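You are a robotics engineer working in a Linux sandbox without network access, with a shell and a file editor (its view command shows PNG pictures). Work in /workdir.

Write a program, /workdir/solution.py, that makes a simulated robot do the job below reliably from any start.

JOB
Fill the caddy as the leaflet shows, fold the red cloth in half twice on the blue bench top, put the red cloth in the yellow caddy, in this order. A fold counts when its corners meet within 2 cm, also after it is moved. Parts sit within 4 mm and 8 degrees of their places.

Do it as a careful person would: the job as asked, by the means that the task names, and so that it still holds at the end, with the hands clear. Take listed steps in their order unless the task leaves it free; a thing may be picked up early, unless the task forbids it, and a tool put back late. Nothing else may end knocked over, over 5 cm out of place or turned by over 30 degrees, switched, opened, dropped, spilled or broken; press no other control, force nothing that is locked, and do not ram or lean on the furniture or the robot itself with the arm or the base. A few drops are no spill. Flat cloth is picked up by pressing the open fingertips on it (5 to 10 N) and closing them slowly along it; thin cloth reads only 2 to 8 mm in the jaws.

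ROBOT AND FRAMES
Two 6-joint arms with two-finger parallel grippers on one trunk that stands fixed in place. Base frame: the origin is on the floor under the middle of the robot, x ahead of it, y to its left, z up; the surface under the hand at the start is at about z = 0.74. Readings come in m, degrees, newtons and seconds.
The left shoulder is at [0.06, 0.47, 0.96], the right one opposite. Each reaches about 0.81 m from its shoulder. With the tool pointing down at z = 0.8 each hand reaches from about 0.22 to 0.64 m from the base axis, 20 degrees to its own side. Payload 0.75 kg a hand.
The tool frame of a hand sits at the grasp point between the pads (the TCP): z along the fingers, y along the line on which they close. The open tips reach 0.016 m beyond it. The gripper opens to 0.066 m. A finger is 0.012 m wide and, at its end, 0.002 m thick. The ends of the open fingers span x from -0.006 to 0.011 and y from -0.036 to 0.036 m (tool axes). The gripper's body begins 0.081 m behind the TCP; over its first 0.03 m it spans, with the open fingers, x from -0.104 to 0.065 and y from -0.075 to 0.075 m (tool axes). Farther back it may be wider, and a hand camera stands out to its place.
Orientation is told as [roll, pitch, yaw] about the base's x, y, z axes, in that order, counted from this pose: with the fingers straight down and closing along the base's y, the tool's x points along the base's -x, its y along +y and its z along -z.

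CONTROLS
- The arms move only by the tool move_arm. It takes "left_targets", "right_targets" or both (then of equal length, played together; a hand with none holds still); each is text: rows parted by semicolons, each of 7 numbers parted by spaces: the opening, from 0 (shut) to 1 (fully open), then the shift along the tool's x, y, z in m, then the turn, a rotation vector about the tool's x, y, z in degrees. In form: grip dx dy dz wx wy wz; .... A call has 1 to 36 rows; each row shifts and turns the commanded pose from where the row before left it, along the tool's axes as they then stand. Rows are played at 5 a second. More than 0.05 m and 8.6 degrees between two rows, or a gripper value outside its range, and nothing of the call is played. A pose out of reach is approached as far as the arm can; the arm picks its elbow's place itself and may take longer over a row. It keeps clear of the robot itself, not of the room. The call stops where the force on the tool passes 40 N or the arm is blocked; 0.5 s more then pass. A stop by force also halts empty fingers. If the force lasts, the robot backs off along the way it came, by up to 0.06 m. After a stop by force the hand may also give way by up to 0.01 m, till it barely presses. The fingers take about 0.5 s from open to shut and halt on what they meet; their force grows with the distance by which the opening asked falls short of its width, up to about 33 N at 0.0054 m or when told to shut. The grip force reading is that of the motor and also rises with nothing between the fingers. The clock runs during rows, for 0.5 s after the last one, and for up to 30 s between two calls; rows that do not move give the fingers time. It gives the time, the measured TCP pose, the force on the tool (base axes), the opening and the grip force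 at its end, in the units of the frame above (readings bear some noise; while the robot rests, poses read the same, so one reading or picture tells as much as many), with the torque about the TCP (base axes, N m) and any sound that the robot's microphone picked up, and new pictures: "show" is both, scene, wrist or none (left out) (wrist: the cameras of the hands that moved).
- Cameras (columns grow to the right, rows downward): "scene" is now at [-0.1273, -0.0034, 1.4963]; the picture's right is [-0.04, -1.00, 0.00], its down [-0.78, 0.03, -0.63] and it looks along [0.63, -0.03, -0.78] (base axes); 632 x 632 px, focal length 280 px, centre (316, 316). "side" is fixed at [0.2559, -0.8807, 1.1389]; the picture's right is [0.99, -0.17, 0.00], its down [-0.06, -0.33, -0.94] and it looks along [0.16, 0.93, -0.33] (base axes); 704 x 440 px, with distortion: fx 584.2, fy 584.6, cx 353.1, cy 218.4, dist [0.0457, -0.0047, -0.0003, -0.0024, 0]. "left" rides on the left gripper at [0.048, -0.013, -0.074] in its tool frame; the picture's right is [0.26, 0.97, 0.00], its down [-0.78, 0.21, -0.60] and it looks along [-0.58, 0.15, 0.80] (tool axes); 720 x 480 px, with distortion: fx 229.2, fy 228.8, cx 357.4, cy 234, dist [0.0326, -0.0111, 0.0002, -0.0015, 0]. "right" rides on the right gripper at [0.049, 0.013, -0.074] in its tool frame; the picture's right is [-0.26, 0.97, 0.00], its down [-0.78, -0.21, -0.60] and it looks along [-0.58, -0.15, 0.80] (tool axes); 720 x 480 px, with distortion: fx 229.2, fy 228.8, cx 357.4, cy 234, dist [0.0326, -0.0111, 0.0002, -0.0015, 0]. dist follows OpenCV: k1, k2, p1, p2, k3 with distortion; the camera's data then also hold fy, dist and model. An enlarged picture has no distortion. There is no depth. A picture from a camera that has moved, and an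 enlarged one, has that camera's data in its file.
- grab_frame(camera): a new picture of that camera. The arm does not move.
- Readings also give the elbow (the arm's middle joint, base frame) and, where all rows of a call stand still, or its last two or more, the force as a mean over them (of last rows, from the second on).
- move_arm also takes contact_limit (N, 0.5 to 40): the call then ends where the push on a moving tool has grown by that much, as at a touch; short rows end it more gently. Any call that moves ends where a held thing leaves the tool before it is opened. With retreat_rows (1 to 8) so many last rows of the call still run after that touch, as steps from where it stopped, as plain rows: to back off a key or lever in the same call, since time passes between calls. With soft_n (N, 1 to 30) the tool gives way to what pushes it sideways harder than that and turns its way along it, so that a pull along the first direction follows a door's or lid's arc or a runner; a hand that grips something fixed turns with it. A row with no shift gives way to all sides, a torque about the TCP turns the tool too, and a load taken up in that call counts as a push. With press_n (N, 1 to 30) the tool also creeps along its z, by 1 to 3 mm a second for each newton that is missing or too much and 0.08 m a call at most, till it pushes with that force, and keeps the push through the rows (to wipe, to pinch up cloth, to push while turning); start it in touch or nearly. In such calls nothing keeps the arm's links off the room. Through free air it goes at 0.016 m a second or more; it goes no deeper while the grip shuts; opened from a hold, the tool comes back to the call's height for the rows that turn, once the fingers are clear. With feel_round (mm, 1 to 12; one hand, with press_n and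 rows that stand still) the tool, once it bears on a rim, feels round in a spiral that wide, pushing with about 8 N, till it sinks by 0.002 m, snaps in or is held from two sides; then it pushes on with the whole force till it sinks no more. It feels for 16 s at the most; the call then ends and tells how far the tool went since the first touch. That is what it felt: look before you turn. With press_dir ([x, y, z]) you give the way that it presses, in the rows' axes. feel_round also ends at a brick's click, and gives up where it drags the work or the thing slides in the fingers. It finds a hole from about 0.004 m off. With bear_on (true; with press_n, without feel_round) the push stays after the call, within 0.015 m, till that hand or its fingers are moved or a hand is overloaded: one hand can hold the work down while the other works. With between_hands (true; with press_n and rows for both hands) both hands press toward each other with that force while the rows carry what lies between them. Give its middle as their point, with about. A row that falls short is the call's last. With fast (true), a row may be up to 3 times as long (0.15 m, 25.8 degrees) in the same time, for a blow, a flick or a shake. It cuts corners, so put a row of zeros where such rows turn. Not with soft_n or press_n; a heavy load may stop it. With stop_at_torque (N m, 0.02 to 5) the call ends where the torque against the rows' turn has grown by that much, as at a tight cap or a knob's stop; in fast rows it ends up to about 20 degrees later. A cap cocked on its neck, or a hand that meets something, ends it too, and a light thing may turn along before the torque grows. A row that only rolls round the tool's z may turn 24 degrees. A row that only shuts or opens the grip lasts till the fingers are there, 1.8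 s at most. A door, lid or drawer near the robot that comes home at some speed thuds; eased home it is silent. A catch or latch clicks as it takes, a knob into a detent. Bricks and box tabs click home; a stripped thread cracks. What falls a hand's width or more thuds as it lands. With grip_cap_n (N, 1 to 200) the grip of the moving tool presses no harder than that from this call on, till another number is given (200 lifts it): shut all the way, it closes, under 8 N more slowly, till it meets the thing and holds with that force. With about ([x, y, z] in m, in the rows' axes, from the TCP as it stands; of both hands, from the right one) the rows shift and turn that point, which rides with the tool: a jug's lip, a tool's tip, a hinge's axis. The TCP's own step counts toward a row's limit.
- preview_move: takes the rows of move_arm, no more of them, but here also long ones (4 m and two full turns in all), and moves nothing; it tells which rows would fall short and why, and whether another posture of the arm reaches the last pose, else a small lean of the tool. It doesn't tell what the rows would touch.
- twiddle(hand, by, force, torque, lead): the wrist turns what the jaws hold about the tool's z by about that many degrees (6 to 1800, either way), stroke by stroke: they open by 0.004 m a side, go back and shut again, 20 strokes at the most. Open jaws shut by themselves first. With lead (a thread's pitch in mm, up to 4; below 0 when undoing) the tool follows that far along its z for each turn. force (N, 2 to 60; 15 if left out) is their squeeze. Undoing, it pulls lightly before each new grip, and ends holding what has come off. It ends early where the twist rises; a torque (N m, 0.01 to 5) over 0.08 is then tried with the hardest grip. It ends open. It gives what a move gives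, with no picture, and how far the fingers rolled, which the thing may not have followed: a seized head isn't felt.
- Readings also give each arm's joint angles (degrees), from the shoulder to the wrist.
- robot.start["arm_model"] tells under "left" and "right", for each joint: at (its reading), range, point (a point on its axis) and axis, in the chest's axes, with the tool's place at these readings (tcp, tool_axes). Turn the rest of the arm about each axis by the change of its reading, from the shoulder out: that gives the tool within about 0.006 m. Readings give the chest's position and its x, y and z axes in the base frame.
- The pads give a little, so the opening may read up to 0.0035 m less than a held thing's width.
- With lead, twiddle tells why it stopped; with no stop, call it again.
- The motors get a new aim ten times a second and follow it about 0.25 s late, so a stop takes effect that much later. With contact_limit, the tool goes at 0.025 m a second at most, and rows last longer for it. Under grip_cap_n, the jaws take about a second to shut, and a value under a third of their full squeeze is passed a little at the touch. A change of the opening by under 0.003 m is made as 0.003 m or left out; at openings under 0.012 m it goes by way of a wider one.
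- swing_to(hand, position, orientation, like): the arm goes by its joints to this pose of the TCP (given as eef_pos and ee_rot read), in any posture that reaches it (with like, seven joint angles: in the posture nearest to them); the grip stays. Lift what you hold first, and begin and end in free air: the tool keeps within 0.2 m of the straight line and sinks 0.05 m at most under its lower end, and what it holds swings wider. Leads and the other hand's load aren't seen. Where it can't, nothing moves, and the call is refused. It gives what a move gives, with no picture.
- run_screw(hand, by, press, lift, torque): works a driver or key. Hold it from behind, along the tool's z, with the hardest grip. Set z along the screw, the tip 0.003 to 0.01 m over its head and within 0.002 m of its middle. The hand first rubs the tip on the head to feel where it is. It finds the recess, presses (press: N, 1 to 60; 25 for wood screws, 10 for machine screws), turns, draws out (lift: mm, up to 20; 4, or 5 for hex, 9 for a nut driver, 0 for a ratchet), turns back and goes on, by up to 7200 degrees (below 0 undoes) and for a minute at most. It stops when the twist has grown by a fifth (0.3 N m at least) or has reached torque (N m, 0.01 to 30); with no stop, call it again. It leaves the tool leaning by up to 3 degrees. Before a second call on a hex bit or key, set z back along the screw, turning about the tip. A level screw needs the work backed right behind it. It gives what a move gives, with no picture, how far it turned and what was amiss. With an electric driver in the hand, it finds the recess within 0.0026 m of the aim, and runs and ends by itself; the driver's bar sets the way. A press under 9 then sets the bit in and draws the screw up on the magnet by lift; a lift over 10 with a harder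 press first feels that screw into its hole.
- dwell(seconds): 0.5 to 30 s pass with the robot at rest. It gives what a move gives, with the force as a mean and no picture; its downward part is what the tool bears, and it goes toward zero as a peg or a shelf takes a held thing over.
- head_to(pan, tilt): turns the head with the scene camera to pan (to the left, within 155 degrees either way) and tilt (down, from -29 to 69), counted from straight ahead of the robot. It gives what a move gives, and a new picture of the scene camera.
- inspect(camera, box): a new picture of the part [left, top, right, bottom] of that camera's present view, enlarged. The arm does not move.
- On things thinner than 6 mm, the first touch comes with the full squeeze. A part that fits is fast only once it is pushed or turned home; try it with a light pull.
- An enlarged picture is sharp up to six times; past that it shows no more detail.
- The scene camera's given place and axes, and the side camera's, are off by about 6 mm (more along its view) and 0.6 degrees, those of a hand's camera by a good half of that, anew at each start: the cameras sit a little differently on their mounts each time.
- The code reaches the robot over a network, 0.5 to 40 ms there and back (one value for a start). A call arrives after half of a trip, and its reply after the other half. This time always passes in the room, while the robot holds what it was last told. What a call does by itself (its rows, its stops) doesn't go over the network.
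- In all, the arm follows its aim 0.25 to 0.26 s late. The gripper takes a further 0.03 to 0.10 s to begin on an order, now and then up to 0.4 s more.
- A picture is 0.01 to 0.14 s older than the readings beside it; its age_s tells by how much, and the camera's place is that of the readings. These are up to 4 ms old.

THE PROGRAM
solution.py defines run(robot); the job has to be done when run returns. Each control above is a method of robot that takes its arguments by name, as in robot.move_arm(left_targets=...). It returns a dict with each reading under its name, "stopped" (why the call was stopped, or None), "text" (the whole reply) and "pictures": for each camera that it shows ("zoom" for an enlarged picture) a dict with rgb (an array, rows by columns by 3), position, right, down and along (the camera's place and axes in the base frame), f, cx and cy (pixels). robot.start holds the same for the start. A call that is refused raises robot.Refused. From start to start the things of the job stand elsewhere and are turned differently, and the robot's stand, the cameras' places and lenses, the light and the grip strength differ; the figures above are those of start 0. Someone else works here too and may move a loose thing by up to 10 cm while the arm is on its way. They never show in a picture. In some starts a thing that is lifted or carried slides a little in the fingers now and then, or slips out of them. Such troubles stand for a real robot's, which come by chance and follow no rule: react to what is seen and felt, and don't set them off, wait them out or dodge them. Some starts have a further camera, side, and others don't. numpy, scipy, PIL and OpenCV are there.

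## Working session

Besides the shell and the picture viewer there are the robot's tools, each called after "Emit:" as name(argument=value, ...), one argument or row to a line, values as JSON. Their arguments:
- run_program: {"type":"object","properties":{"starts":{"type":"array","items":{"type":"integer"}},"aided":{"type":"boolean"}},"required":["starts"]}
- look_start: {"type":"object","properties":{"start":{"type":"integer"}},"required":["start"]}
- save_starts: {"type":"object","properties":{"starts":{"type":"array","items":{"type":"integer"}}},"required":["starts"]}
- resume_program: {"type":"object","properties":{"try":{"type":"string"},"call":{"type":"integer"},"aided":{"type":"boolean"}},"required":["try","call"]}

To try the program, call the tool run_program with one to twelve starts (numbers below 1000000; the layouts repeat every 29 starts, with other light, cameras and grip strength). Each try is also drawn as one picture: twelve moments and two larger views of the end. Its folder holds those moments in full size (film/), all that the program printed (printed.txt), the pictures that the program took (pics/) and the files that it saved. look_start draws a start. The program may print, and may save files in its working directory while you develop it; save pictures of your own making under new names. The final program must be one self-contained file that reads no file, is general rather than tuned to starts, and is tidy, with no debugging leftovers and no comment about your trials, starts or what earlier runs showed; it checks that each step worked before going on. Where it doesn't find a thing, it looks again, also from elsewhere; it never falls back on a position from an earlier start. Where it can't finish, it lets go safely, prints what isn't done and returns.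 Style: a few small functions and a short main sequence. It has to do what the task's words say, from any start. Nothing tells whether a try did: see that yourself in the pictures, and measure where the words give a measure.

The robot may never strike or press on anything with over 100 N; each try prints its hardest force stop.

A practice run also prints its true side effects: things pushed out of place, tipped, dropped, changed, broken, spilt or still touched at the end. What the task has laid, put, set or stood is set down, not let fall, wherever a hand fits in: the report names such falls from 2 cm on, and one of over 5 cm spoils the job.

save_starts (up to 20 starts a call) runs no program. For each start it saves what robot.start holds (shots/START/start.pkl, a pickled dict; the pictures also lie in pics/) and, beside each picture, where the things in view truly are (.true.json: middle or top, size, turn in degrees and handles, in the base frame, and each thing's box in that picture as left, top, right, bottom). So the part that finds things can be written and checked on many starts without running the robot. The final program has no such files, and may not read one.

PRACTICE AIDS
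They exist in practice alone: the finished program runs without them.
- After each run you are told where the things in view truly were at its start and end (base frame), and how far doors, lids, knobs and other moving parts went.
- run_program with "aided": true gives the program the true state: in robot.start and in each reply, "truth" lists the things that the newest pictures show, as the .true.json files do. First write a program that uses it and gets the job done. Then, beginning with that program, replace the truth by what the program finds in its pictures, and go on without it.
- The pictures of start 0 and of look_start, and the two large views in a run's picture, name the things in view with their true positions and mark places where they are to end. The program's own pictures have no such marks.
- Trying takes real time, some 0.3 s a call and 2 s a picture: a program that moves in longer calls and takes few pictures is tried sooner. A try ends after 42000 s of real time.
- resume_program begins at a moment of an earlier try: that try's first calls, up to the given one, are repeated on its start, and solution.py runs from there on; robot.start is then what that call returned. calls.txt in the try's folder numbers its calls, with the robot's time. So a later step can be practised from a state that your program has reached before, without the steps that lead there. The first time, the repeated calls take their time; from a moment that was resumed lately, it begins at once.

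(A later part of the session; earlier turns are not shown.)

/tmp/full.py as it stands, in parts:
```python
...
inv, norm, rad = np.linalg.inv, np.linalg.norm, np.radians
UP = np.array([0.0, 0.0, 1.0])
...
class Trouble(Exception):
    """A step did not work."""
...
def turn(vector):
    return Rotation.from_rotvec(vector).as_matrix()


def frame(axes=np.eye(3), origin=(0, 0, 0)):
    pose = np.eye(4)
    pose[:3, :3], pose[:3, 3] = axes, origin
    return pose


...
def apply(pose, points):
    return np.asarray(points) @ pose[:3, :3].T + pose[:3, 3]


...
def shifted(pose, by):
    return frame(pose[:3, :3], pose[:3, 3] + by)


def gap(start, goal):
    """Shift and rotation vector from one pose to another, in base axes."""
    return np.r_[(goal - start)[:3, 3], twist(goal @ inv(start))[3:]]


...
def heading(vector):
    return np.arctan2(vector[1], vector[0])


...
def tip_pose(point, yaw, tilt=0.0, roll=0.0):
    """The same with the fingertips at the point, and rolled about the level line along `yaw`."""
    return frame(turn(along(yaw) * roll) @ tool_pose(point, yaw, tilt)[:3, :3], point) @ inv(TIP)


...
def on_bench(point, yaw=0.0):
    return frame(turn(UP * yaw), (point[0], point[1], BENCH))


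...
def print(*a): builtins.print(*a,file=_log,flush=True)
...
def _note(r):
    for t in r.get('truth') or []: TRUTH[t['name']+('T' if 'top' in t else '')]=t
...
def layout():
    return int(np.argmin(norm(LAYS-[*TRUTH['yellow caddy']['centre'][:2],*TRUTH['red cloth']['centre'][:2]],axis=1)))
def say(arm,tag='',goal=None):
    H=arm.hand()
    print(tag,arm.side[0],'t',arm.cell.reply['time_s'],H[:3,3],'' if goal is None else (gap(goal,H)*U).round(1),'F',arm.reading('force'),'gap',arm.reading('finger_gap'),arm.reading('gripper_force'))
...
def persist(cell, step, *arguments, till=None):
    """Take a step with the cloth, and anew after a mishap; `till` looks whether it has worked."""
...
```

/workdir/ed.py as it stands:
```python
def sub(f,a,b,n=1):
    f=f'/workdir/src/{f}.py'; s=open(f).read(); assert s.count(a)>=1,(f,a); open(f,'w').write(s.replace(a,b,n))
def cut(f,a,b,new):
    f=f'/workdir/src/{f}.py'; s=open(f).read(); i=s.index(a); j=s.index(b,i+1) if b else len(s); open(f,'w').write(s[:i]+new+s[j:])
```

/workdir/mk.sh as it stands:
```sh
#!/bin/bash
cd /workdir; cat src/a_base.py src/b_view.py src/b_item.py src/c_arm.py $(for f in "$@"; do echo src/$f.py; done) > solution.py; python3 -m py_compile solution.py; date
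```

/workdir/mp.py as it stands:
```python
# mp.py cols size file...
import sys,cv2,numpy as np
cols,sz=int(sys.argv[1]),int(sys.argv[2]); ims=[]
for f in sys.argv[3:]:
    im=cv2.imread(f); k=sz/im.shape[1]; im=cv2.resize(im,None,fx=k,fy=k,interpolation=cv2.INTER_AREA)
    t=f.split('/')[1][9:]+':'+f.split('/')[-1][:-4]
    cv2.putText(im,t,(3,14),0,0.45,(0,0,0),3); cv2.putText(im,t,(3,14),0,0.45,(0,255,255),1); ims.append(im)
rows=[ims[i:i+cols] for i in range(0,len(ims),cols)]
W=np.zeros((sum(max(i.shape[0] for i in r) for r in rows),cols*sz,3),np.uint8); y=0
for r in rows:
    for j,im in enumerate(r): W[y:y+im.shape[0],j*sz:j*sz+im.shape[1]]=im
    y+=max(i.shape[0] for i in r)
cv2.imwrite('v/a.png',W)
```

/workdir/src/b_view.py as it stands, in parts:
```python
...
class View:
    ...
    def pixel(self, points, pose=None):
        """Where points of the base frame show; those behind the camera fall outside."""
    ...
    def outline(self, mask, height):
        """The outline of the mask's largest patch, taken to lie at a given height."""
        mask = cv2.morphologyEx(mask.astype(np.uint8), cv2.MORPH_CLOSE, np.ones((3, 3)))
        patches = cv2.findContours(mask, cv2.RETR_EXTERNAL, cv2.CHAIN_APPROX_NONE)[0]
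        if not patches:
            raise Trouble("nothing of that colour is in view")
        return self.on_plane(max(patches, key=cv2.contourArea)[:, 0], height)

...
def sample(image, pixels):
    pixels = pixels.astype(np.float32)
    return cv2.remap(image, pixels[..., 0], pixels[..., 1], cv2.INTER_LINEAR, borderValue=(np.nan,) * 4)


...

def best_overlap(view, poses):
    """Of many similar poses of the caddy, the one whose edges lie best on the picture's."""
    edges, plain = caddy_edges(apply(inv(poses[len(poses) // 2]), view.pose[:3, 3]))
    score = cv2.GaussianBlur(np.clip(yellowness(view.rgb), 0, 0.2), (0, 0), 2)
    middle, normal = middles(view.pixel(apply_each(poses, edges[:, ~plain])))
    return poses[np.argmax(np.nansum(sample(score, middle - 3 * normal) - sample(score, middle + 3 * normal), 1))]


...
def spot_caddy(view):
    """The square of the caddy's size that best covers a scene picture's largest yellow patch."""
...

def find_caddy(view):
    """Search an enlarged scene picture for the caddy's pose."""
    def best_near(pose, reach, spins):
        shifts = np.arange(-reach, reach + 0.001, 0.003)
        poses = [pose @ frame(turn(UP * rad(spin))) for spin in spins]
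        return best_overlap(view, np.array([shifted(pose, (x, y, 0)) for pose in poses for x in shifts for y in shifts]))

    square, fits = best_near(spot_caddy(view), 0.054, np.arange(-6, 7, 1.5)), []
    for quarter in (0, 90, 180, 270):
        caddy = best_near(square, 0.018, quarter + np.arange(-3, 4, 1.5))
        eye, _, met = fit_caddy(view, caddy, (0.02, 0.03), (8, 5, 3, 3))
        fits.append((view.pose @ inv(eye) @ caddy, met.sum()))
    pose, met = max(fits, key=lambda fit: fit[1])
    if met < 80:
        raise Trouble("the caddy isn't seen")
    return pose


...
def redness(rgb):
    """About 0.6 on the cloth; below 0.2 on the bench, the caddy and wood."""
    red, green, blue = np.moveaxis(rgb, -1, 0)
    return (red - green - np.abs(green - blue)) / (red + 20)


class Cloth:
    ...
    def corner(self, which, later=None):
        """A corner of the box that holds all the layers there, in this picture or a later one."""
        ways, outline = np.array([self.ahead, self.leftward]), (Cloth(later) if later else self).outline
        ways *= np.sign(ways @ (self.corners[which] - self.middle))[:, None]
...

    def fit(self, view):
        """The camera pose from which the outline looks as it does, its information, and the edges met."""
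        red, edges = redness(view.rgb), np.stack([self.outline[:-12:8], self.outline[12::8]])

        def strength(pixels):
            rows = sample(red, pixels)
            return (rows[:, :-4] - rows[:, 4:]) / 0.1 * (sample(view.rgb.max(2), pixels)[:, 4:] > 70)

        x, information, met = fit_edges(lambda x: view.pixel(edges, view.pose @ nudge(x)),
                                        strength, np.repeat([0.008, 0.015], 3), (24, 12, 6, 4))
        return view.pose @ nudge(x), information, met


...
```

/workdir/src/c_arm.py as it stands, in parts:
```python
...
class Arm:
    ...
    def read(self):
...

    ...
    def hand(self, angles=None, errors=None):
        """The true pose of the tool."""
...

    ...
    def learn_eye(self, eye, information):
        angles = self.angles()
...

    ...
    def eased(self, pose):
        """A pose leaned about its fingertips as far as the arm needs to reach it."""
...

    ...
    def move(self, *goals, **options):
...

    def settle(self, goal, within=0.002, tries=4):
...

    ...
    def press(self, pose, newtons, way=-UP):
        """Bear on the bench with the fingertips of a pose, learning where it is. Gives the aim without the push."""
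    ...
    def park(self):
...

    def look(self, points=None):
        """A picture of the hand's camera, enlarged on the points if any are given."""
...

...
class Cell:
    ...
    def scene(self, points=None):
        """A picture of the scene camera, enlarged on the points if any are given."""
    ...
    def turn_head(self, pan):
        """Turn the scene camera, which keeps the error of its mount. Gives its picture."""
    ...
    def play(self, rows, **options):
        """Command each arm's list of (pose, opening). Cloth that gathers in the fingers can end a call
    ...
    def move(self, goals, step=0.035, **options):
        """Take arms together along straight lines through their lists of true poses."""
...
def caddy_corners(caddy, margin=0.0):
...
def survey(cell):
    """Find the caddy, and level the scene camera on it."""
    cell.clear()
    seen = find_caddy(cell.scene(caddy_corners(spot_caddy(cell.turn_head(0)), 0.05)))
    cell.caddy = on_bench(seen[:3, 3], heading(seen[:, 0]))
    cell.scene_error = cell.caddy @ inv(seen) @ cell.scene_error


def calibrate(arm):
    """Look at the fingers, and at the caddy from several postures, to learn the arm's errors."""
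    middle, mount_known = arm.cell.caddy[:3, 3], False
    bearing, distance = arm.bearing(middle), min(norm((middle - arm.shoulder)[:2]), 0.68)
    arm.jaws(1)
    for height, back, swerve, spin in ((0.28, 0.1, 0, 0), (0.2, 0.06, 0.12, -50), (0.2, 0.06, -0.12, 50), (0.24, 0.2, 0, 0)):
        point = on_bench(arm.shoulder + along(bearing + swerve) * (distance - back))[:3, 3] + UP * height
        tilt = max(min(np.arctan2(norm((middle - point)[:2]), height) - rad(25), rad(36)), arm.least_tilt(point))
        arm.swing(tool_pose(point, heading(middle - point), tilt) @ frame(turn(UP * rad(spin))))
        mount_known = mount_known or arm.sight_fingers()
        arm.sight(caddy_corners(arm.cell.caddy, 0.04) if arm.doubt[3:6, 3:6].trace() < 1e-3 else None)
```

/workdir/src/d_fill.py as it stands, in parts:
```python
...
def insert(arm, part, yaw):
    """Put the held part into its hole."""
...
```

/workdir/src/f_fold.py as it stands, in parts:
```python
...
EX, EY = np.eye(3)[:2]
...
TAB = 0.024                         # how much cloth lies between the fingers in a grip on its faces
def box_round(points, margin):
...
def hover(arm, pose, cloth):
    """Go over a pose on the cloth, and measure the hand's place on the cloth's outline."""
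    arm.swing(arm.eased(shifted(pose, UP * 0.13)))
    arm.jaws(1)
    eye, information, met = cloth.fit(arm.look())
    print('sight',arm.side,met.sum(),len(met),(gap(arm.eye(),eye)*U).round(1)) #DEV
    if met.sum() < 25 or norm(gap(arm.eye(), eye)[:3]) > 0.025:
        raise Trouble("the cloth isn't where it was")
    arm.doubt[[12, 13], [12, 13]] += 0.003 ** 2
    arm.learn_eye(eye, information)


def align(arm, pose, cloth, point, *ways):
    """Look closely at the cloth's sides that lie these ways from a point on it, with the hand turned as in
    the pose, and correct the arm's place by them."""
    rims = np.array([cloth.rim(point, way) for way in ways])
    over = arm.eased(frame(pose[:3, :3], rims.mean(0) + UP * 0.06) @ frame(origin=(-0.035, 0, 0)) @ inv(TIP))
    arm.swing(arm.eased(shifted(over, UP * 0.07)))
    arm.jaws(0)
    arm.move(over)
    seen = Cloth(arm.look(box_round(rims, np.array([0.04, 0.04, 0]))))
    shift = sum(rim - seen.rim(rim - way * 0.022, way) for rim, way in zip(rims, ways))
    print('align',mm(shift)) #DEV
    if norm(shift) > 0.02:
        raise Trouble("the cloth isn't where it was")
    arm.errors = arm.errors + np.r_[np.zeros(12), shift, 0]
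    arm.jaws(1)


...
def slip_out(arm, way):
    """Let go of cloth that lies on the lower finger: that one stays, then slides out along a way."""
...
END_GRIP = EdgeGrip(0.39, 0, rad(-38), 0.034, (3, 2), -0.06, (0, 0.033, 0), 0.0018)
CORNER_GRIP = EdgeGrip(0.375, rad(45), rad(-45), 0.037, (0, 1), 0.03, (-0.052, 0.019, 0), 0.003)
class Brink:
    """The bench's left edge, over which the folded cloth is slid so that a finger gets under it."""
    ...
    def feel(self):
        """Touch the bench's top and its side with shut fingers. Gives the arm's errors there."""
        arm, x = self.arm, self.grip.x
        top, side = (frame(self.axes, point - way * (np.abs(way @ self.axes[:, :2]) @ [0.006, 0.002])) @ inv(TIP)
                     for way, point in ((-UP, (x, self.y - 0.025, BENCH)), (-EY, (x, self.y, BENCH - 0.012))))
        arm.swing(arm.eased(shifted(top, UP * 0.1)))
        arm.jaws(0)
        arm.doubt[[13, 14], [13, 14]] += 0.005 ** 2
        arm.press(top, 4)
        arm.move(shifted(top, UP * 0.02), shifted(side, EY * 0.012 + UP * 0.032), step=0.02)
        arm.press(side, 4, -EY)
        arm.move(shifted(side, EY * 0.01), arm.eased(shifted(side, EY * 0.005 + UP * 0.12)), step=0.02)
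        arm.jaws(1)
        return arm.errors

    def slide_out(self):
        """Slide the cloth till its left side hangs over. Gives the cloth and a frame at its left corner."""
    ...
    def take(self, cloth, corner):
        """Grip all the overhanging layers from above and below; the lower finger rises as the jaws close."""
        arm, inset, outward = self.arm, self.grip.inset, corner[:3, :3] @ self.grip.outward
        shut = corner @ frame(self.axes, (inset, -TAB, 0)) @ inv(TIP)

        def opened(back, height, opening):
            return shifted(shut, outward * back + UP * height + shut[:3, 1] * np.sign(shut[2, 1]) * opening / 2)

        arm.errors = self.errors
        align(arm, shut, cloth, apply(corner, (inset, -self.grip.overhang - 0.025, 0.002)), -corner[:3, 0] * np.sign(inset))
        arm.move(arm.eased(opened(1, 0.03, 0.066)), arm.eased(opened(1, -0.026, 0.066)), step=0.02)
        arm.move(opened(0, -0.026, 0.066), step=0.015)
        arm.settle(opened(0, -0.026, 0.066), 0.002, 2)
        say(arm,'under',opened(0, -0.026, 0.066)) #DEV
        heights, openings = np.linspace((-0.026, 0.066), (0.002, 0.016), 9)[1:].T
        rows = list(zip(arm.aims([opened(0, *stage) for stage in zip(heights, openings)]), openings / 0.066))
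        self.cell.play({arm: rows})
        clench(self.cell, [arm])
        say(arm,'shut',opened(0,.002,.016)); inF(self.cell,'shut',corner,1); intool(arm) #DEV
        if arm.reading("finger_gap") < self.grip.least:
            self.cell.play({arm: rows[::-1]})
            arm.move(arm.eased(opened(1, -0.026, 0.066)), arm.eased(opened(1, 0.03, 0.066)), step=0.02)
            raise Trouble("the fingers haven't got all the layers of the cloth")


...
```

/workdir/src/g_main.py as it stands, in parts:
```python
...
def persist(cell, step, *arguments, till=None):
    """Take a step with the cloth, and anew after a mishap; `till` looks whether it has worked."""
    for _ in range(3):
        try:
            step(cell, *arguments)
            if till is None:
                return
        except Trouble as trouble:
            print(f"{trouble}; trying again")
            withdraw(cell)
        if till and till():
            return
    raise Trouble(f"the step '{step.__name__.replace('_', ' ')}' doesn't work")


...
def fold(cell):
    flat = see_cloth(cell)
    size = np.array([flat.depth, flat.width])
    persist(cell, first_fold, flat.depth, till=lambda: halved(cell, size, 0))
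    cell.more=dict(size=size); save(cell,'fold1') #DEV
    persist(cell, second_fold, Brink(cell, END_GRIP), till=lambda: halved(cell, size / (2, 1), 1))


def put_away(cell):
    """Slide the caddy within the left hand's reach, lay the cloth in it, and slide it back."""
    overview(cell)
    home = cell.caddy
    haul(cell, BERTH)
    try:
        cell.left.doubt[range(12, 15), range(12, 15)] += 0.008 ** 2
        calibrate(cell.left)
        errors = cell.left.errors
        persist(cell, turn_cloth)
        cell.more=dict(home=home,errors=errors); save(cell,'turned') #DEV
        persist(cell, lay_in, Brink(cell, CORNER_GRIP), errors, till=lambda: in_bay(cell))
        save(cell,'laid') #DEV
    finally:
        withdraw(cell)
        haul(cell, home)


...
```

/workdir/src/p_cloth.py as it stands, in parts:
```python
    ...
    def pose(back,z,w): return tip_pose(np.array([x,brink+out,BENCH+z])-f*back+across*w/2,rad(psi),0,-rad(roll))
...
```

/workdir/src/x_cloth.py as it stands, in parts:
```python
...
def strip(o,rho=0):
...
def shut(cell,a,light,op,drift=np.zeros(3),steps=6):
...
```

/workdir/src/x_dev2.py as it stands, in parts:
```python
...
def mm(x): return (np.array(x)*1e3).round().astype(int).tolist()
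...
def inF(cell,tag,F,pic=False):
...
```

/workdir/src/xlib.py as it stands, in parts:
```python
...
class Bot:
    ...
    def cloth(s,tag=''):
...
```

```bash
cd /workdir && cat > /tmp/e.py <<'E'
import sys; sys.path.insert(0,'/workdir')
from ed import *
cut('b_view','def find_caddy(view):','        eye, _, met = fit_caddy','''def find_caddy(view):
    """Search an enlarged scene picture for the caddy's pose."""
    square, fits = spot_caddy(view), []
    for quarter in (0, 90, 180, 270):
        caddy = square @ frame(turn(UP * rad(quarter)))
        for shifts, spins, blur in ((np.arange(-10, 11) * 0.006, np.arange(-9, 10, 3), 5), (np.arange(-4, 5) * 0.003, range(-3, 4), 2)):
            poses = [caddy @ frame(turn(UP * rad(spin))) for spin in spins]
            caddy = best_overlap(view, np.array([shifted(pose, (x, y, 0)) for pose in poses for x in shifts for y in shifts]), blur)
''')
sub('b_view','def best_overlap(view, poses):','def best_overlap(view, poses, blur=2):')
sub('b_view','0, 0.2), (0, 0), 2)','0, 0.2), (0, 0), blur)')
sub('b_view','''    return poses[np.argmax(np.nansum(sample(score, middle - 3 * normal) - sample(score, middle + 3 * normal), 1))]''','''    inner, outer = (sample(score, middle + side * blur * normal) for side in (-1.5, 1.5))
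    return poses[np.argmax(np.nansum(inner - outer, 1))]''')
E
python3 /tmp/e.py; 
(python3 t34.py '097_start11*' '097_start12[123]' '094_*' '096_*' > /tmp/o1 &  python3 t34.py '097_start12[578]' '097_start1[34]*' '09[0-3]_*' '08[5-9]_*' > /tmp/o2; wait); cat /tmp/o1 /tmp/o2
```

```text
runs/094_start64/pics/653_zoom.png [ 6.  -2.4 -4.  -0.2 -0.6  0.5] 199 211
runs/097_start116/pics/004_zoom.png [-5.7  2.8  6.5 -0.2  0.4 -0.1] 309 313
56 max [ 52.18   5.17 334.    52.33   2.59] 95% [ 38.59   2.9  331.75  42.01   2.39] min [  1.47   0.01 177.     1.06   1.99]
runs/097_start127/pics/633_zoom.png [-4.1  1.7  4.4  0.4  0.1  0. ] 196 203
runs/097_start128/pics/472_zoom.png [-12.8   0.6   1.    0.7   0.2  -0.1] 77 216
runs/097_start128/pics/555_zoom.png [-16.8   0.8   0.4  -0.3   0.2  -0.1] 111 210
runs/097_start128/pics/594_zoom.png [-14.1   0.9   1.3   0.2   0.   -0. ] 80 221
runs/097_start128/pics/609_zoom.png [-13.8   0.7   1.2   0.4  -0.3   0.1] 81 221
91 max [ 45.35   7.8  337.    53.41   2.77] 95% [ 44.71   2.03 328.    53.34   2.23] min [  0.99   0.01 172.     0.65   2.01]
```

```bash
cd /workdir && for s in 118 122 123 125 128 130 131; do echo == $s; sed -n '/^SAVE turned/,/^C in/p' runs/097_start$s/log.txt | grep -E "^(F edge|F shut|align|under|  tool|FIRM|  seen)" | tail -7 | grep -v "^under" | cut -c1-130 | awk 'NR>0' | sed 's/, /,/g' | tr '\n' '|'; echo; done
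```

```text
== 118
  seen [[-8,-6],[0,7],[9,15],[7,28]] box-own [-11,4] [-14,-170] size [156,175] -1|F edge [[11,-11,5],[6,-17,5],[11,-18,-2],[10,-5,-5]] d [-2,-3] S 16 0.066|align [-8,0,0]|F shut [[21,-16,36],[16,-21,33],[17,-23,25],[21,-13,32]] d [0,-1] S 14 0.0041|  tool [[3,-4,-29],[11,3,-20],[1,1,-28],[10,-2,-27]] 0.0041 24.1|  tool [[-1,-7,-30],[6,-2,-22],[-4,-3,-31],[7,-7,-28]] 0.0041 23.9|
== 122
  seen [[7,2],[13,11],[21,14],[-30,7]] box-own [-1,3] [15,-166] size [155,177] 4|F edge [[-1,-8,3],[-8,-13,3],[-4,-23,-8],[-6,-11,-10]] d [0,6] S 19 0.0659|align [6,0,0]|F shut [[7,-16,37],[3,-21,35],[3,-27,25],[5,-18,33]] d [1,4] S 17 0.0041|  tool [[7,0,-40],[18,6,-29],[10,3,-37],[14,2,-38]] 0.0041 33.2|  tool [[12,1,-39],[22,7,-28],[15,4,-37],[18,3,-37]] 0.004 32.4|
== 123
F edge [[16,-10,7],[3,-22,6],[12,-20,-7],[3,-9,-16]] d [2,-2] S 26 0.0659|align [0,0,0]|FIRM [(0.0061,4.3)]|F shut [[19,-17,37],[8,-25,35],[22,-38,13],[23,-23,22]] d [-9,9] S 32 0.0042|  tool [[-2,-5,-35],[10,0,-5],[-1,0,-19],[12,-3,-34]] 0.0042 24.0|  tool [[-3,-6,-34],[8,-1,-6],[-2,-1,-19],[12,-4,-34]] 0.0038 24.2|
== 125
  seen [[3,7],[5,11],[12,16],[-12,11]] box-own [-4,8] [-12,-165] size [158,186] -3|F edge [[4,-12,3],[-1,-20,3],[7,-25,-8],[6,-15,-10]] d [-5,4] S 17 0.0659|align [-1,0,0]|F shut [[14,-19,37],[9,-25,36],[13,-26,25],[18,-20,28]] d [-4,1] S 14 0.0042|  tool [[8,-5,-33],[13,1,-22],[6,-1,-25],[16,-5,-32]] 0.0042 32.6|  tool [[8,-6,-34],[12,-1,-24],[5,-2,-26],[15,-6,-34]] 0.0042 33.1|
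== 128
  seen [[-1,5],[1,10],[18,13],[19,19]] box-own [51,201] [-78,-1] size [148,184] -53|  seen [[1,5],[1,10],[18,13],[19,19]] box-own [51,201] [-78,0] size [148,186] -54|F edge [[128,-105,30],[63,-141,44],[25,-118,25],[13,-133,36]] d [77,2] S 119 0.0458|  seen [[1,5],[1,10],[18,13],[19,19]] box-own [51,201] [-78,0] size [148,186] -54|  seen [[0,5],[1,10],[17,13],[19,18]] box-own [51,201] [-78,0] size [147,185] -54|F edge [[129,-105,30],[63,-140,44],[25,-117,25],[13,-133,36]] d [77,2] S 119 0.0658|  seen [[0,5],[1,10],[17,13],[19,18]] box-own [51,201] [-78,0] size [147,185] -54|
== 130
  seen [[0,3],[2,7],[17,15],[-2,7]] box-own [-2,3] [-8,-171] size [160,183] 1|F edge [[3,-9,4],[3,-14,2],[12,-20,-8],[9,-11,-11]] d [-7,3] S 18 0.0659|align [-3,0,0]|F shut [[11,-19,40],[10,-20,36],[19,-21,25],[20,-15,29]] d [-9,-1] S 17 0.0042|  tool [[10,-4,-38],[5,2,-23],[0,1,-28],[11,-1,-36]] 0.0042 32.5|  tool [[11,-8,-40],[6,-3,-23],[1,-3,-28],[10,-6,-36]] 0.0038 32.6|
== 131
  seen [[-15,-13],[-7,-1],[18,19],[-1,-5]] box-own [-13,-2] [-6,-183] size [167,174] 4|F edge [[9,-6,5],[10,-9,4],[11,-11,-8],[9,-1,-9]] d [-1,-1] S 15 0.0656|align [-1,0,0]|F shut [[20,-8,41],[22,-13,33],[19,-15,26],[22,-7,34]] d [1,0] S 17 0.0042|  tool [[-2,-6,-39],[3,2,-26],[-5,-1,-34],[0,-4,-30]] 0.0042 30.1|  tool [[-2,-8,-40],[4,-1,-28],[-3,-4,-35],[1,-5,-32]] 0.0042 30.2|
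```

```bash
cd /workdir && cat > /tmp/e.py <<'E'
import sys; sys.path.insert(0,'/workdir')
from ed import *
sub('b_view','if met < 80:\n        raise Trouble("the caddy isn\'t seen")','if met < 120:\n        raise Trouble("the caddy isn\'t in this picture")')
cut('c_arm','    seen = find_caddy(cell.scene(','\n\ndef calibrate','''    for pan in (0, -20, 20):
        with contextlib.suppress(Trouble):
            seen = find_caddy(cell.scene(caddy_corners(spot_caddy(cell.turn_head(pan)), 0.05)))
            cell.caddy = on_bench(seen[:3, 3], heading(seen[:, 0]))
            cell.scene_error = cell.caddy @ inv(seen) @ cell.scene_error
            return
    raise Trouble("the caddy isn't seen")
''')
sub('b_view','''    def fit(self, view):''','''    def shows(self, view):
        """Whether another picture has red all over the cloth's inner part, wherever no finger hides it."""
        rgb = sample(view.rgb, view.pixel(0.7 * self.outline[None] + 0.3 * self.middle))
        red = redness(rgb)[rgb.max(-1) > 70] > 0.2
        return red.sum() > 0.9 * len(red)

    def fit(self, view):''')
cut('f_fold','    eye, information, met = cloth.fit(arm.look())','\n\ndef align','''    view = arm.look()
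    eye, information, met = cloth.fit(view)
    print('sight',arm.side,met.sum(),len(met),(gap(arm.eye(),eye)*U).round(1),cloth.shows(view)) #DEV
    if met.sum() >= 25 and norm(gap(view.pose, eye)[:3]) < 0.025:
        arm.doubt[[12, 13], [12, 13]] += 0.003 ** 2
        arm.learn_eye(eye, information)
    elif not cloth.shows(view):
        raise Trouble("the cloth isn't where it was")
''')
sub('f_fold','''        arm.press(top, 4)
        arm.move(shifted(top, UP * 0.02), shifted(side, EY * 0.012 + UP * 0.032), step=0.02)
        arm.press(side, 4, -EY)
        arm.move(shifted(side, EY * 0.01), arm.eased(shifted(side, EY * 0.005 + UP * 0.12)), step=0.02)
''','''        self.cell.play({arm: [(arm.press(top, 4), 0)]})
        arm.move(shifted(top, UP * 0.02), shifted(side, EY * 0.016 + UP * 0.032), step=0.02)
        self.cell.play({arm: [(shifted(arm.press(side, 2, -EY), EY * 0.012), 0)]})
        say(arm,'off',shifted(side,EY*.012)) #DEV
        arm.move(arm.eased(shifted(side, EY * 0.012 + UP * 0.12)), step=0.02)
''')
sub('f_fold','''        arm.errors = self.errors
        align(arm, shut''','''        arm.errors, under = self.errors, 0.015 - 0.066 * abs(shut[2, 1])
        align(arm, shut''')
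s=open('/workdir/src/f_fold.py').read().replace('-0.026','under'); open('/workdir/src/f_fold.py','w').write(s)
sub('g_main','''            step(cell, *arguments)
            if till is None:
                return
''','''            outcome = step(cell, *arguments)
            if till is None:
                return outcome
''')
sub('g_main','persist(cell, second_fold, Brink(cell, END_GRIP),','persist(cell, second_fold, persist(cell, Brink, END_GRIP),')
sub('g_main','persist(cell, lay_in, Brink(cell, CORNER_GRIP),','persist(cell, lay_in, persist(cell, Brink, CORNER_GRIP),')
E
python3 /tmp/e.py; grep -n "under" src/f_fold.py | cut -c1-150
cat > src/j1.py <<'E'
# cloth only, with pictures of the second fold
def fill(cell): pass
def put_away(cell): raise Trouble('END')
def pic(cell,strip): cell.scene(apply(strip,[[-.2,.03,0],[.03,-.40,0],[.03,.0,.2],[-.2,-.40,0]]))
def second_fold(cell, brink):
    arm, inset, length, (cloth, strip) = cell.left, brink.grip.inset, brink.length, brink.slide_out()
    radius = length / 2 - TAB
    k={14:0,15:1,16:2,19:3,22:4,23:5}.get(layout0,0); print('VARIANT',k)
    def over(across, height, roll, drift=np.zeros(3)):
        point = (inset, -length / 2 - across * radius, height * radius)
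        return arm.eased(shifted(strip @ tip_pose(point, 0, 0, rad(roll)), drift))
    align(arm, over(1, 0, 45), cloth, apply(strip, (-0.035, 0.035 - length, 0.002)), strip[:3, 0], -strip[:3, 1])
    landing = arm.errors
    arm.move(shifted(arm.hand(), UP * 0.07))
    brink.take(cloth, strip)
    A=[((-0.97, 0.08, -38),(-0.88, 0.22, -38),(-0.6, 0.55, -26),(-0.3, 0.8, -12),(0, 0.92, 0),(0.3, 0.8, 18),(0.55, 0.57, 36),(0.75, 0.38, 45)),
       ((-0.97, 0.08, -38),(-0.88, 0.22, -38),(-0.6, 0.48, -26),(-0.3, 0.62, -8),(0, 0.66, 12),(0.3, 0.6, 30),(0.55, 0.47, 45),(0.75, 0.34, 45)),
       ((-0.97, 0.08, -38),(-0.88, 0.22, -38),(-0.6, 0.42, -20),(-0.3, 0.48, 5),(0, 0.48, 30),(0.3, 0.44, 45),(0.55, 0.38, 45),(0.75, 0.3, 45))][k%3]
    for i,a in enumerate(A):
        if i==5: arm.errors=landing
        arm.move(over(*a),step=.02)
        if i in (2,4,5,7): pic(cell,strip)
    drift = cloth.corner(1, cell.scene(box_round(cloth.corners[1:2], 0.05))) - cloth.corner(1)
    print('drift',mm(drift),round(length,3)); inF(cell,'mid',strip) #DEV
    drift = drift + strip[:3, :3] @ [0.008, 0.002, 0]
    arm.move(over(0.96, 0.16, 45, drift), over(1, 0.09, 45, drift), step=0.015)
    arm.settle(over(1, 0.09, 45, drift), 0.002, 2)
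    say(arm,'laid',over(1,.09,45,drift)); inF(cell,'laid',strip) #DEV
    slip_out(arm, -strip[:3, 1])
    arm.park(); pic(cell,strip); inF(cell,'fold2',strip) #DEV
_r=run
def run(robot):
    global layout0
    _note(robot.start); layout0=layout(); _r(robot)
E
./mk.sh d_fill e_haul f_fold x_dev x_dev2 g_main j1
```

```text
211:    """The bench's left edge, over which the folded cloth is slid so that a finger gets under it."""
267:        arm.errors, under = self.errors, 0.015 - 0.066 * abs(shut[2, 1])
269:        arm.move(arm.eased(opened(1, 0.03, 0.066)), arm.eased(opened(1, under, 0.066)), step=0.02)
270:        arm.move(opened(0, under, 0.066), step=0.015)
271:        arm.settle(opened(0, under, 0.066), 0.002, 2)
272:        say(arm,'under',opened(0, under, 0.066)) #DEV
273:        heights, openings = np.linspace((under, 0.066), (0.002, 0.016), 9)[1:].T
280:            arm.move(arm.eased(opened(1, under, 0.066)), arm.eased(opened(1, 0.03, 0.066)), step=0.02)
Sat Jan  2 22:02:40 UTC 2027
```

Emit:
run_program(
  starts=[14,15,16,19,22,23],
  aided=true,
)

```text
start 14: the program ran to its end; ended at 165 s after 151 calls; force stops 0; side effects: none; picture: runs/098_start14/film.png
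truly, at the start (base frame, m): red capped bottle middle [0.285, -0.339, 0.782], turned -99.0 degrees; green capped bottle middle [0.22, -0.378, 0.782], turned 176.0 degrees; blue capped bottle middle [0.285, -0.238, 0.782], turned -159.0 degrees; purple capped bottle middle [0.408, -0.484, 0.782], turned 85.0 degrees; small spirit bottle middle [0.252, -0.16, 0.785], turned 67.0 degrees; thermometer case middle [0.606, -0.09, 0.807], turned -92.0 degrees; black labelling marker middle [0.608, -0.042, 0.807], turned -92.0 degrees; red cloth middle [0.387, 0.146, 0.741], its own corners [[0.242, 0.352, 0.741], [0.225, -0.031, 0.742], [0.523, -0.053, 0.741], [0.54, 0.328, 0.741]], 100% lying open; blue bench top top [0.56, 0.005, 0.74], turned -90.0 degrees; yellow caddy top [0.455, -0.272, 0.745], turned -90.0 degrees; yellow caddy middle [0.455, -0.3, 0.757], turned -90.0 degrees; pen stand middle [0.607, -0.066, 0.755], turned -92.0 degrees
truly, at the end (base frame, m): red capped bottle middle [0.285, -0.339, 0.782], turned -99.0 degrees; green capped bottle middle [0.22, -0.378, 0.782], turned 176.0 degrees; blue capped bottle middle [0.285, -0.238, 0.782], turned -159.0 degrees; purple capped bottle middle [0.408, -0.484, 0.782], turned 85.0 degrees; small spirit bottle middle [0.252, -0.16, 0.785], turned 67.0 degrees; thermometer case middle [0.606, -0.09, 0.807], turned -92.0 degrees; black labelling marker middle [0.608, -0.042, 0.807], turned -92.0 degrees; red cloth middle [0.365, 0.367, 0.747], its own corners [[0.427, 0.274, 0.747], [0.425, 0.28, 0.741], [0.427, 0.268, 0.742], [0.435, 0.28, 0.745]], 28% lying open; blue bench top top [0.56, 0.005, 0.74], turned -90.0 degrees; yellow caddy top [0.455, -0.272, 0.745], turned -90.0 degrees

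start 15: the program ran to its end; ended at 167 s after 148 calls; force stops 0; side effects: none; picture: runs/098_start15/film.png
truly, at the start (base frame, m): red capped bottle middle [0.269, -0.39, 0.782], turned 78.0 degrees; green capped bottle middle [0.504, -0.156, 0.782], turned 27.0 degrees; blue capped bottle middle [0.258, -0.124, 0.782], turned -127.0 degrees; purple capped bottle middle [0.266, -0.27, 0.782], turned -100.0 degrees; small spirit bottle middle [0.333, -0.142, 0.785], turned -177.0 degrees; thermometer case middle [0.601, -0.099, 0.807], turned -97.0 degrees; black labelling marker middle [0.606, -0.051, 0.807], turned -97.0 degrees; red cloth middle [0.405, 0.165, 0.741], its own corners [[0.226, 0.342, 0.741], [0.277, -0.037, 0.742], [0.574, -0.007, 0.741], [0.524, 0.372, 0.741]], 100% lying open; blue bench top top [0.56, 0.005, 0.74], turned -90.0 degrees; yellow caddy top [0.47, -0.416, 0.745], turned 52.0 degrees; pen stand middle [0.603, -0.075, 0.755], turned -97.0 degrees; yellow caddy middle [0.487, -0.394, 0.757], turned 52.0 degrees; leaflet middle [0.772, 0.074, 0.873], turned -85.0 degrees
truly, at the end (base frame, m): red capped bottle middle [0.269, -0.39, 0.782], turned 78.0 degrees; green capped bottle middle [0.504, -0.156, 0.782], turned 27.0 degrees; blue capped bottle middle [0.258, -0.124, 0.782], turned -127.0 degrees; purple capped bottle middle [0.266, -0.27, 0.782], turned -100.0 degrees; small spirit bottle middle [0.333, -0.142, 0.785], turned -177.0 degrees; thermometer case middle [0.601, -0.099, 0.807], turned -97.0 degrees; black labelling marker middle [0.606, -0.051, 0.807], turned -97.0 degrees; red cloth middle [0.377, 0.375, 0.746], its own corners [[0.448, 0.284, 0.747], [0.434, 0.289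, 0.741], [0.441, 0.281, 0.742], [0.455, 0.286, 0.745]], 29% lying open; blue bench top top [0.56, 0.005, 0.74], turned -90.0 degrees; yellow caddy top [0.47, -0.416, 0.745], turned 52.0 degrees

start 16: the program ran to its end; ended at 177 s after 152 calls; force stops 0; side effects: none; picture: runs/098_start16/film.png
truly, at the start (base frame, m): red capped bottle middle [0.245, -0.377, 0.782], turned -179.0 degrees; green capped bottle middle [0.29, -0.186, 0.782], turned -55.0 degrees; blue capped bottle middle [0.268, -0.467, 0.782], turned 67.0 degrees; purple capped bottle middle [0.285, -0.256, 0.782], turned -70.0 degrees; small spirit bottle middle [0.296, -0.33, 0.785], turned 51.0 degrees; thermometer case middle [0.594, -0.124, 0.807], turned -88.0 degrees; black labelling marker middle [0.593, -0.076, 0.807], turned -88.0 degrees; red cloth middle [0.383, 0.118, 0.741], its own corners [[0.239, 0.324, 0.741], [0.221, -0.058, 0.742], [0.518, -0.081, 0.741], [0.537, 0.3, 0.741]], 100% lying open; blue bench top top [0.56, 0.005, 0.74], turned -90.0 degrees; yellow caddy top [0.521, -0.32, 0.745], turned -121.0 degrees; yellow caddy middle [0.507, -0.344, 0.757], turned -121.0 degrees; pen stand middle [0.593, -0.1, 0.755], turned -88.0 degrees; leaflet middle [0.765, 0.106, 0.873], turned -94.0 degrees
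truly, at the end (base frame, m): red capped bottle middle [0.245, -0.377, 0.782], turned -179.0 degrees; green capped bottle middle [0.29, -0.186, 0.782], turned -55.0 degrees; blue capped bottle middle [0.268, -0.467, 0.782], turned 67.0 degrees; purple capped bottle middle [0.285, -0.256, 0.782], turned -70.0 degrees; small spirit bottle middle [0.296, -0.33, 0.785], turned 51.0 degrees; thermometer case middle [0.594, -0.124, 0.807], turned -88.0 degrees; black labelling marker middle [0.593, -0.076, 0.807], turned -88.0 degrees; red cloth middle [0.367, 0.369, 0.746], its own corners [[0.429, 0.279, 0.747], [0.429, 0.281, 0.741], [0.428, 0.27, 0.742], [0.437, 0.279, 0.744]], 28% lying open; blue bench top top [0.56, 0.005, 0.74], turned -90.0 degrees; yellow caddy top [0.521, -0.32, 0.745], turned -121.0 degrees

start 19: the program ran to its end; ended at 170 s after 147 calls; force stops 0; side effects: none; picture: runs/098_start19/film.png
truly, at the start (base frame, m): red capped bottle middle [0.289, -0.35, 0.782], turned 92.0 degrees; green capped bottle middle [0.371, -0.133, 0.782], turned 115.0 degrees; blue capped bottle middle [0.24, -0.276, 0.782], turned -91.0 degrees; purple capped bottle middle [0.265, -0.432, 0.782], turned -9.0 degrees; small spirit bottle middle [0.232, -0.227, 0.785], turned -100.0 degrees; thermometer case middle [0.604, -0.099, 0.807], turned -100.0 degrees; black labelling marker middle [0.612, -0.052, 0.807], turned -100.0 degrees; red cloth middle [0.418, 0.088, 0.741], its own corners [[0.254, 0.279, 0.741], [0.274, -0.103, 0.742], [0.573, -0.097, 0.741], [0.553, 0.285, 0.741]], 100% lying open; blue bench top top [0.56, 0.005, 0.74], turned -90.0 degrees; yellow caddy top [0.509, -0.32, 0.745], turned -172.0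 degrees; yellow caddy middle [0.481, -0.324, 0.757], turned -172.0 degrees; pen stand middle [0.608, -0.076, 0.755], turned -100.0 degrees; leaflet middle [0.769, 0.062, 0.873], turned -94.0 degrees
truly, at the end (base frame, m): red capped bottle middle [0.289, -0.35, 0.782], turned 92.0 degrees; green capped bottle middle [0.371, -0.14, 0.782], turned 115.0 degrees; blue capped bottle middle [0.24, -0.276, 0.782], turned -91.0 degrees; purple capped bottle middle [0.265, -0.432, 0.782], turned -9.0 degrees; small spirit bottle middle [0.232, -0.227, 0.785], turned -100.0 degrees; thermometer case middle [0.604, -0.099, 0.807], turned -100.0 degrees; black labelling marker middle [0.612, -0.052, 0.807], turned -100.0 degrees; red cloth middle [0.378, 0.373, 0.747], its own corners [[0.443, 0.282, 0.747], [0.435, 0.286, 0.741], [0.441, 0.277, 0.743], [0.448, 0.285, 0.745]], 28% lying open; blue bench top top [0.56, 0.005, 0.74], turned -90.0 degrees; yellow caddy top [0.509, -0.32, 0.745], turned -172.0 degrees

start 22: the program ran to its end; ended at 175 s after 154 calls; force stops 0; side effects: none; picture: runs/098_start22/film.png
truly, at the start (base frame, m): red capped bottle middle [0.297, -0.306, 0.782], turned -107.0 degrees; green capped bottle middle [0.274, -0.135, 0.782], turned -90.0 degrees; blue capped bottle middle [0.319, -0.209, 0.782], turned -173.0 degrees; purple capped bottle middle [0.34, -0.522, 0.782], turned 178.0 degrees; small spirit bottle middle [0.29, -0.4, 0.785], turned 161.0 degrees; thermometer case middle [0.663, -0.127, 0.807], turned -81.0 degrees; black labelling marker middle [0.655, -0.08, 0.807], turned -81.0 degrees; red cloth middle [0.388, 0.114, 0.741], its own corners [[0.209, 0.29, 0.741], [0.261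, -0.089, 0.742], [0.558, -0.057, 0.741], [0.506, 0.321, 0.741]], 100% lying open; blue bench top top [0.56, 0.005, 0.74], turned -90.0 degrees; yellow caddy top [0.554, -0.321, 0.745], turned 172.0 degrees; yellow caddy middle [0.526, -0.317, 0.757], turned 172.0 degrees; pen stand middle [0.659, -0.104, 0.755], turned -81.0 degrees; leaflet middle [0.727, 0.201, 0.873], turned -99.0 degrees
truly, at the end (base frame, m): red capped bottle middle [0.297, -0.306, 0.782], turned -107.0 degrees; green capped bottle middle [0.274, -0.135, 0.782], turned -90.0 degrees; blue capped bottle middle [0.319, -0.209, 0.782], turned -173.0 degrees; purple capped bottle middle [0.34, -0.522, 0.782], turned 178.0 degrees; small spirit bottle middle [0.29, -0.4, 0.785], turned 161.0 degrees; thermometer case middle [0.663, -0.127, 0.807], turned -81.0 degrees; black labelling marker middle [0.655, -0.08, 0.807], turned -81.0 degrees; red cloth middle [0.364, 0.368, 0.747], its own corners [[0.434, 0.278, 0.748], [0.429, 0.283, 0.741], [0.431, 0.275, 0.743], [0.438, 0.282, 0.745]], 26% lying open; blue bench top top [0.56, 0.005, 0.74], turned -90.0 degrees; yellow caddy top [0.554, -0.321, 0.745], turned 172.0 degrees

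start 23: the program ran to its end; ended at 159 s after 139 calls; force stops 0; side effects: none; picture: runs/098_start23/film.png
truly, at the start (base frame, m): red capped bottle middle [0.268, -0.536, 0.782], turned 158.0 degrees; green capped bottle middle [0.476, -0.12, 0.782], turned 154.0 degrees; blue capped bottle middle [0.276, -0.342, 0.782], turned -62.0 degrees; purple capped bottle middle [0.237, -0.421, 0.782], turned -87.0 degrees; small spirit bottle middle [0.385, -0.136, 0.785], turned 146.0 degrees; thermometer case middle [0.615, -0.082, 0.807], turned -71.0 degrees; black labelling marker middle [0.599, -0.037, 0.807], turned -71.0 degrees; red cloth middle [0.385, 0.134, 0.741], its own corners [[0.227, 0.329, 0.741], [0.236, -0.053, 0.742], [0.534, -0.055, 0.741], [0.526, 0.327, 0.741]], 100% lying open; blue bench top top [0.56, 0.005, 0.74], turned -90.0 degrees; yellow caddy top [0.453, -0.36, 0.745], turned 12.0 degrees; pen stand middle [0.607, -0.06, 0.755], turned -71.0 degrees; yellow caddy middle [0.48, -0.354, 0.757], turned 12.0 degrees; leaflet middle [0.773, 0.085, 0.873], turned -90.0 degrees
truly, at the end (base frame, m): red capped bottle middle [0.268, -0.536, 0.782], turned 158.0 degrees; green capped bottle middle [0.476, -0.12, 0.782], turned 154.0 degrees; blue capped bottle middle [0.276, -0.342, 0.782], turned -62.0 degrees; purple capped bottle middle [0.237, -0.421, 0.782], turned -87.0 degrees; small spirit bottle middle [0.385, -0.136, 0.785], turned 146.0 degrees; thermometer case middle [0.615, -0.082, 0.807], turned -71.0 degrees; black labelling marker middle [0.599, -0.037, 0.807], turned -71.0 degrees; red cloth middle [0.363, 0.37, 0.746], its own corners [[0.434, 0.277, 0.747], [0.424, 0.287, 0.741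], [0.429, 0.278, 0.742], [0.436, 0.279, 0.745]], 28% lying open; blue bench top top [0.56, 0.005, 0.74], turned -90.0 degrees; yellow caddy top [0.453, -0.36, 0.745], turned 12.0 degrees
```

```bash
cd /workdir && for s in 14 19 15 22 16 23; do grep -E "^(VARIANT|F fold2|drift|felt \[-1|off|STOP|Q )" runs/098_start$s/log.txt | cut -c1-110 | sed 's/, /,/g' | tr '\n' '|'; echo; done; python3 mp.py 5 300 $(for s in 14 15 16 23; do ls runs/098_start$s/pics/*zoom.png | tail -8 | sed -n '2,5p;7p'; done)
```

```text
Q | t6 4 [22,22] =4 g26 | t6 2 [18,21] =4 g23|felt [-1. -0.] [3,11,-2] [12.1,23.2,-9.7]|felt [-1. -0.] [-4,0,-4] [3.5,13.8,-9.6]|off l t 95.6 [0.392 0.644 0.742] [-0.8 -4.8  1.2  0.2 -0.2 -0. ] F [-5.1,-5.4,0.4] gap 0.0 18.4|VARIANT 0|drift [0,3,0] 0.396|F fold2 [[-11,-400,7],[-3,-394,5],[-13,-394,1],[-10,-406,2]] d [5,3] S 15 0.0267|
STOP 50.4 stopped in row 8 (right hand): the held thing left the tool; the commanded pose is now the measured |Q | t6 -1 [22,22] =-1 g26 | t6 -6 [15,25] =3 g23|felt [-1. -0.] [-2,1,-4] [4.1,16.5,-7.6]|off l t 91.3 [0.391 0.636 0.741] [-1.7 -5.4  0.7 -0.2 -0.2 -0.2] F [-5.9,-6.2,1.0] gap 0.0 21.7|VARIANT 3|drift [1,2,0] 0.388|F fold2 [[-5,-378,7],[1,-375,5],[-12,-374,1],[-7,-383,3]] d [8,2] S 14 0.0268|
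STOP 50.8 stopped in row 8 (left hand): the held thing left the tool; the commanded pose is now the measured o|Q | t6 -13 [20,25] =-7 g26 | t6 -13 [17,25] =-4 g21|felt [-1. -0.] [-2,0,-6] [8.0,18.5,-8.7]|off l t 92.4 [0.391 0.644 0.739] [-1.9 -3.7 -1.2  0.  -0.2 -0.4] F [-6.5,-6.9,0.7] gap 0.0 17.6|VARIANT 1|drift [0,6,0] 0.388|F fold2 [[6,-376,7],[13,-374,5],[-8,-371,1],[-1,-379,2]] d [14,0] S 22 0.0267|
STOP 51.0 stopped in row 8 (left hand): the held thing left the tool; the commanded pose is now the measured o|Q | t6 -4 [24,23] =-5 g24 | t6 -13 [14,29] =2 g20|felt [-1. -0.] [-3,0,-5] [5.3,16.8,-10.0]|off l t 92.5 [0.39  0.651 0.74 ] [-2.4 -5.  -0.8 -0.3  0.2  0.1] F [-4.2,-3.7,-1.0] gap 0.0 21.1|VARIANT 4|drift [0,3,0] 0.388|F fold2 [[0,-386,8],[4,-382,5],[-5,-381,1],[-3,-389,3]] d [6,1] S 10 0.026|
Q | t6 5 [19,25] =11 g24 | t6 7 [22,20] =5 g24|felt [-1. -0.] [-3,0,-3] [8.9,19.5,-10.6]|off l t 92.6 [0.393 0.64  0.744] [ 0.1 -4.2  3.   0.  -0.3 -0.2] F [-6.8,-6.5,1.9] gap 0.0 19.9|VARIANT 2|drift [2,2,0] 0.39|F fold2 [[-8,-382,7],[0,-381,4],[-8,-380,1],[-9,-391,2]] d [4,4] S 13 0.0266|
STOP 49.1 stopped in row 4 (left hand): the held thing left the tool; the commanded pose is now the measured o|Q | t6 -14 [19,23] =-10 g26 | t6 -22 [15,23] =-14 g24|felt [-1. -0.] [-2,-4,-6] [7.0,17.3,-10.2]|felt [-1. -0.] [-1,0,-1] [-1.0,8.4,-9.4]|off l t 95.5 [0.394 0.673 0.745] [ 1.3 -2.   4.2  0.6 -0.7 -0.1] F [-4.5,-6.1,1.6] gap 0.0 17.9|VARIANT 5|drift [0,5,0] 0.391|F fold2 [[5,-395,7],[7,-393,5],[-5,-385,1],[0,-394,2]] d [8,-5] S 15 0.0265|
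```

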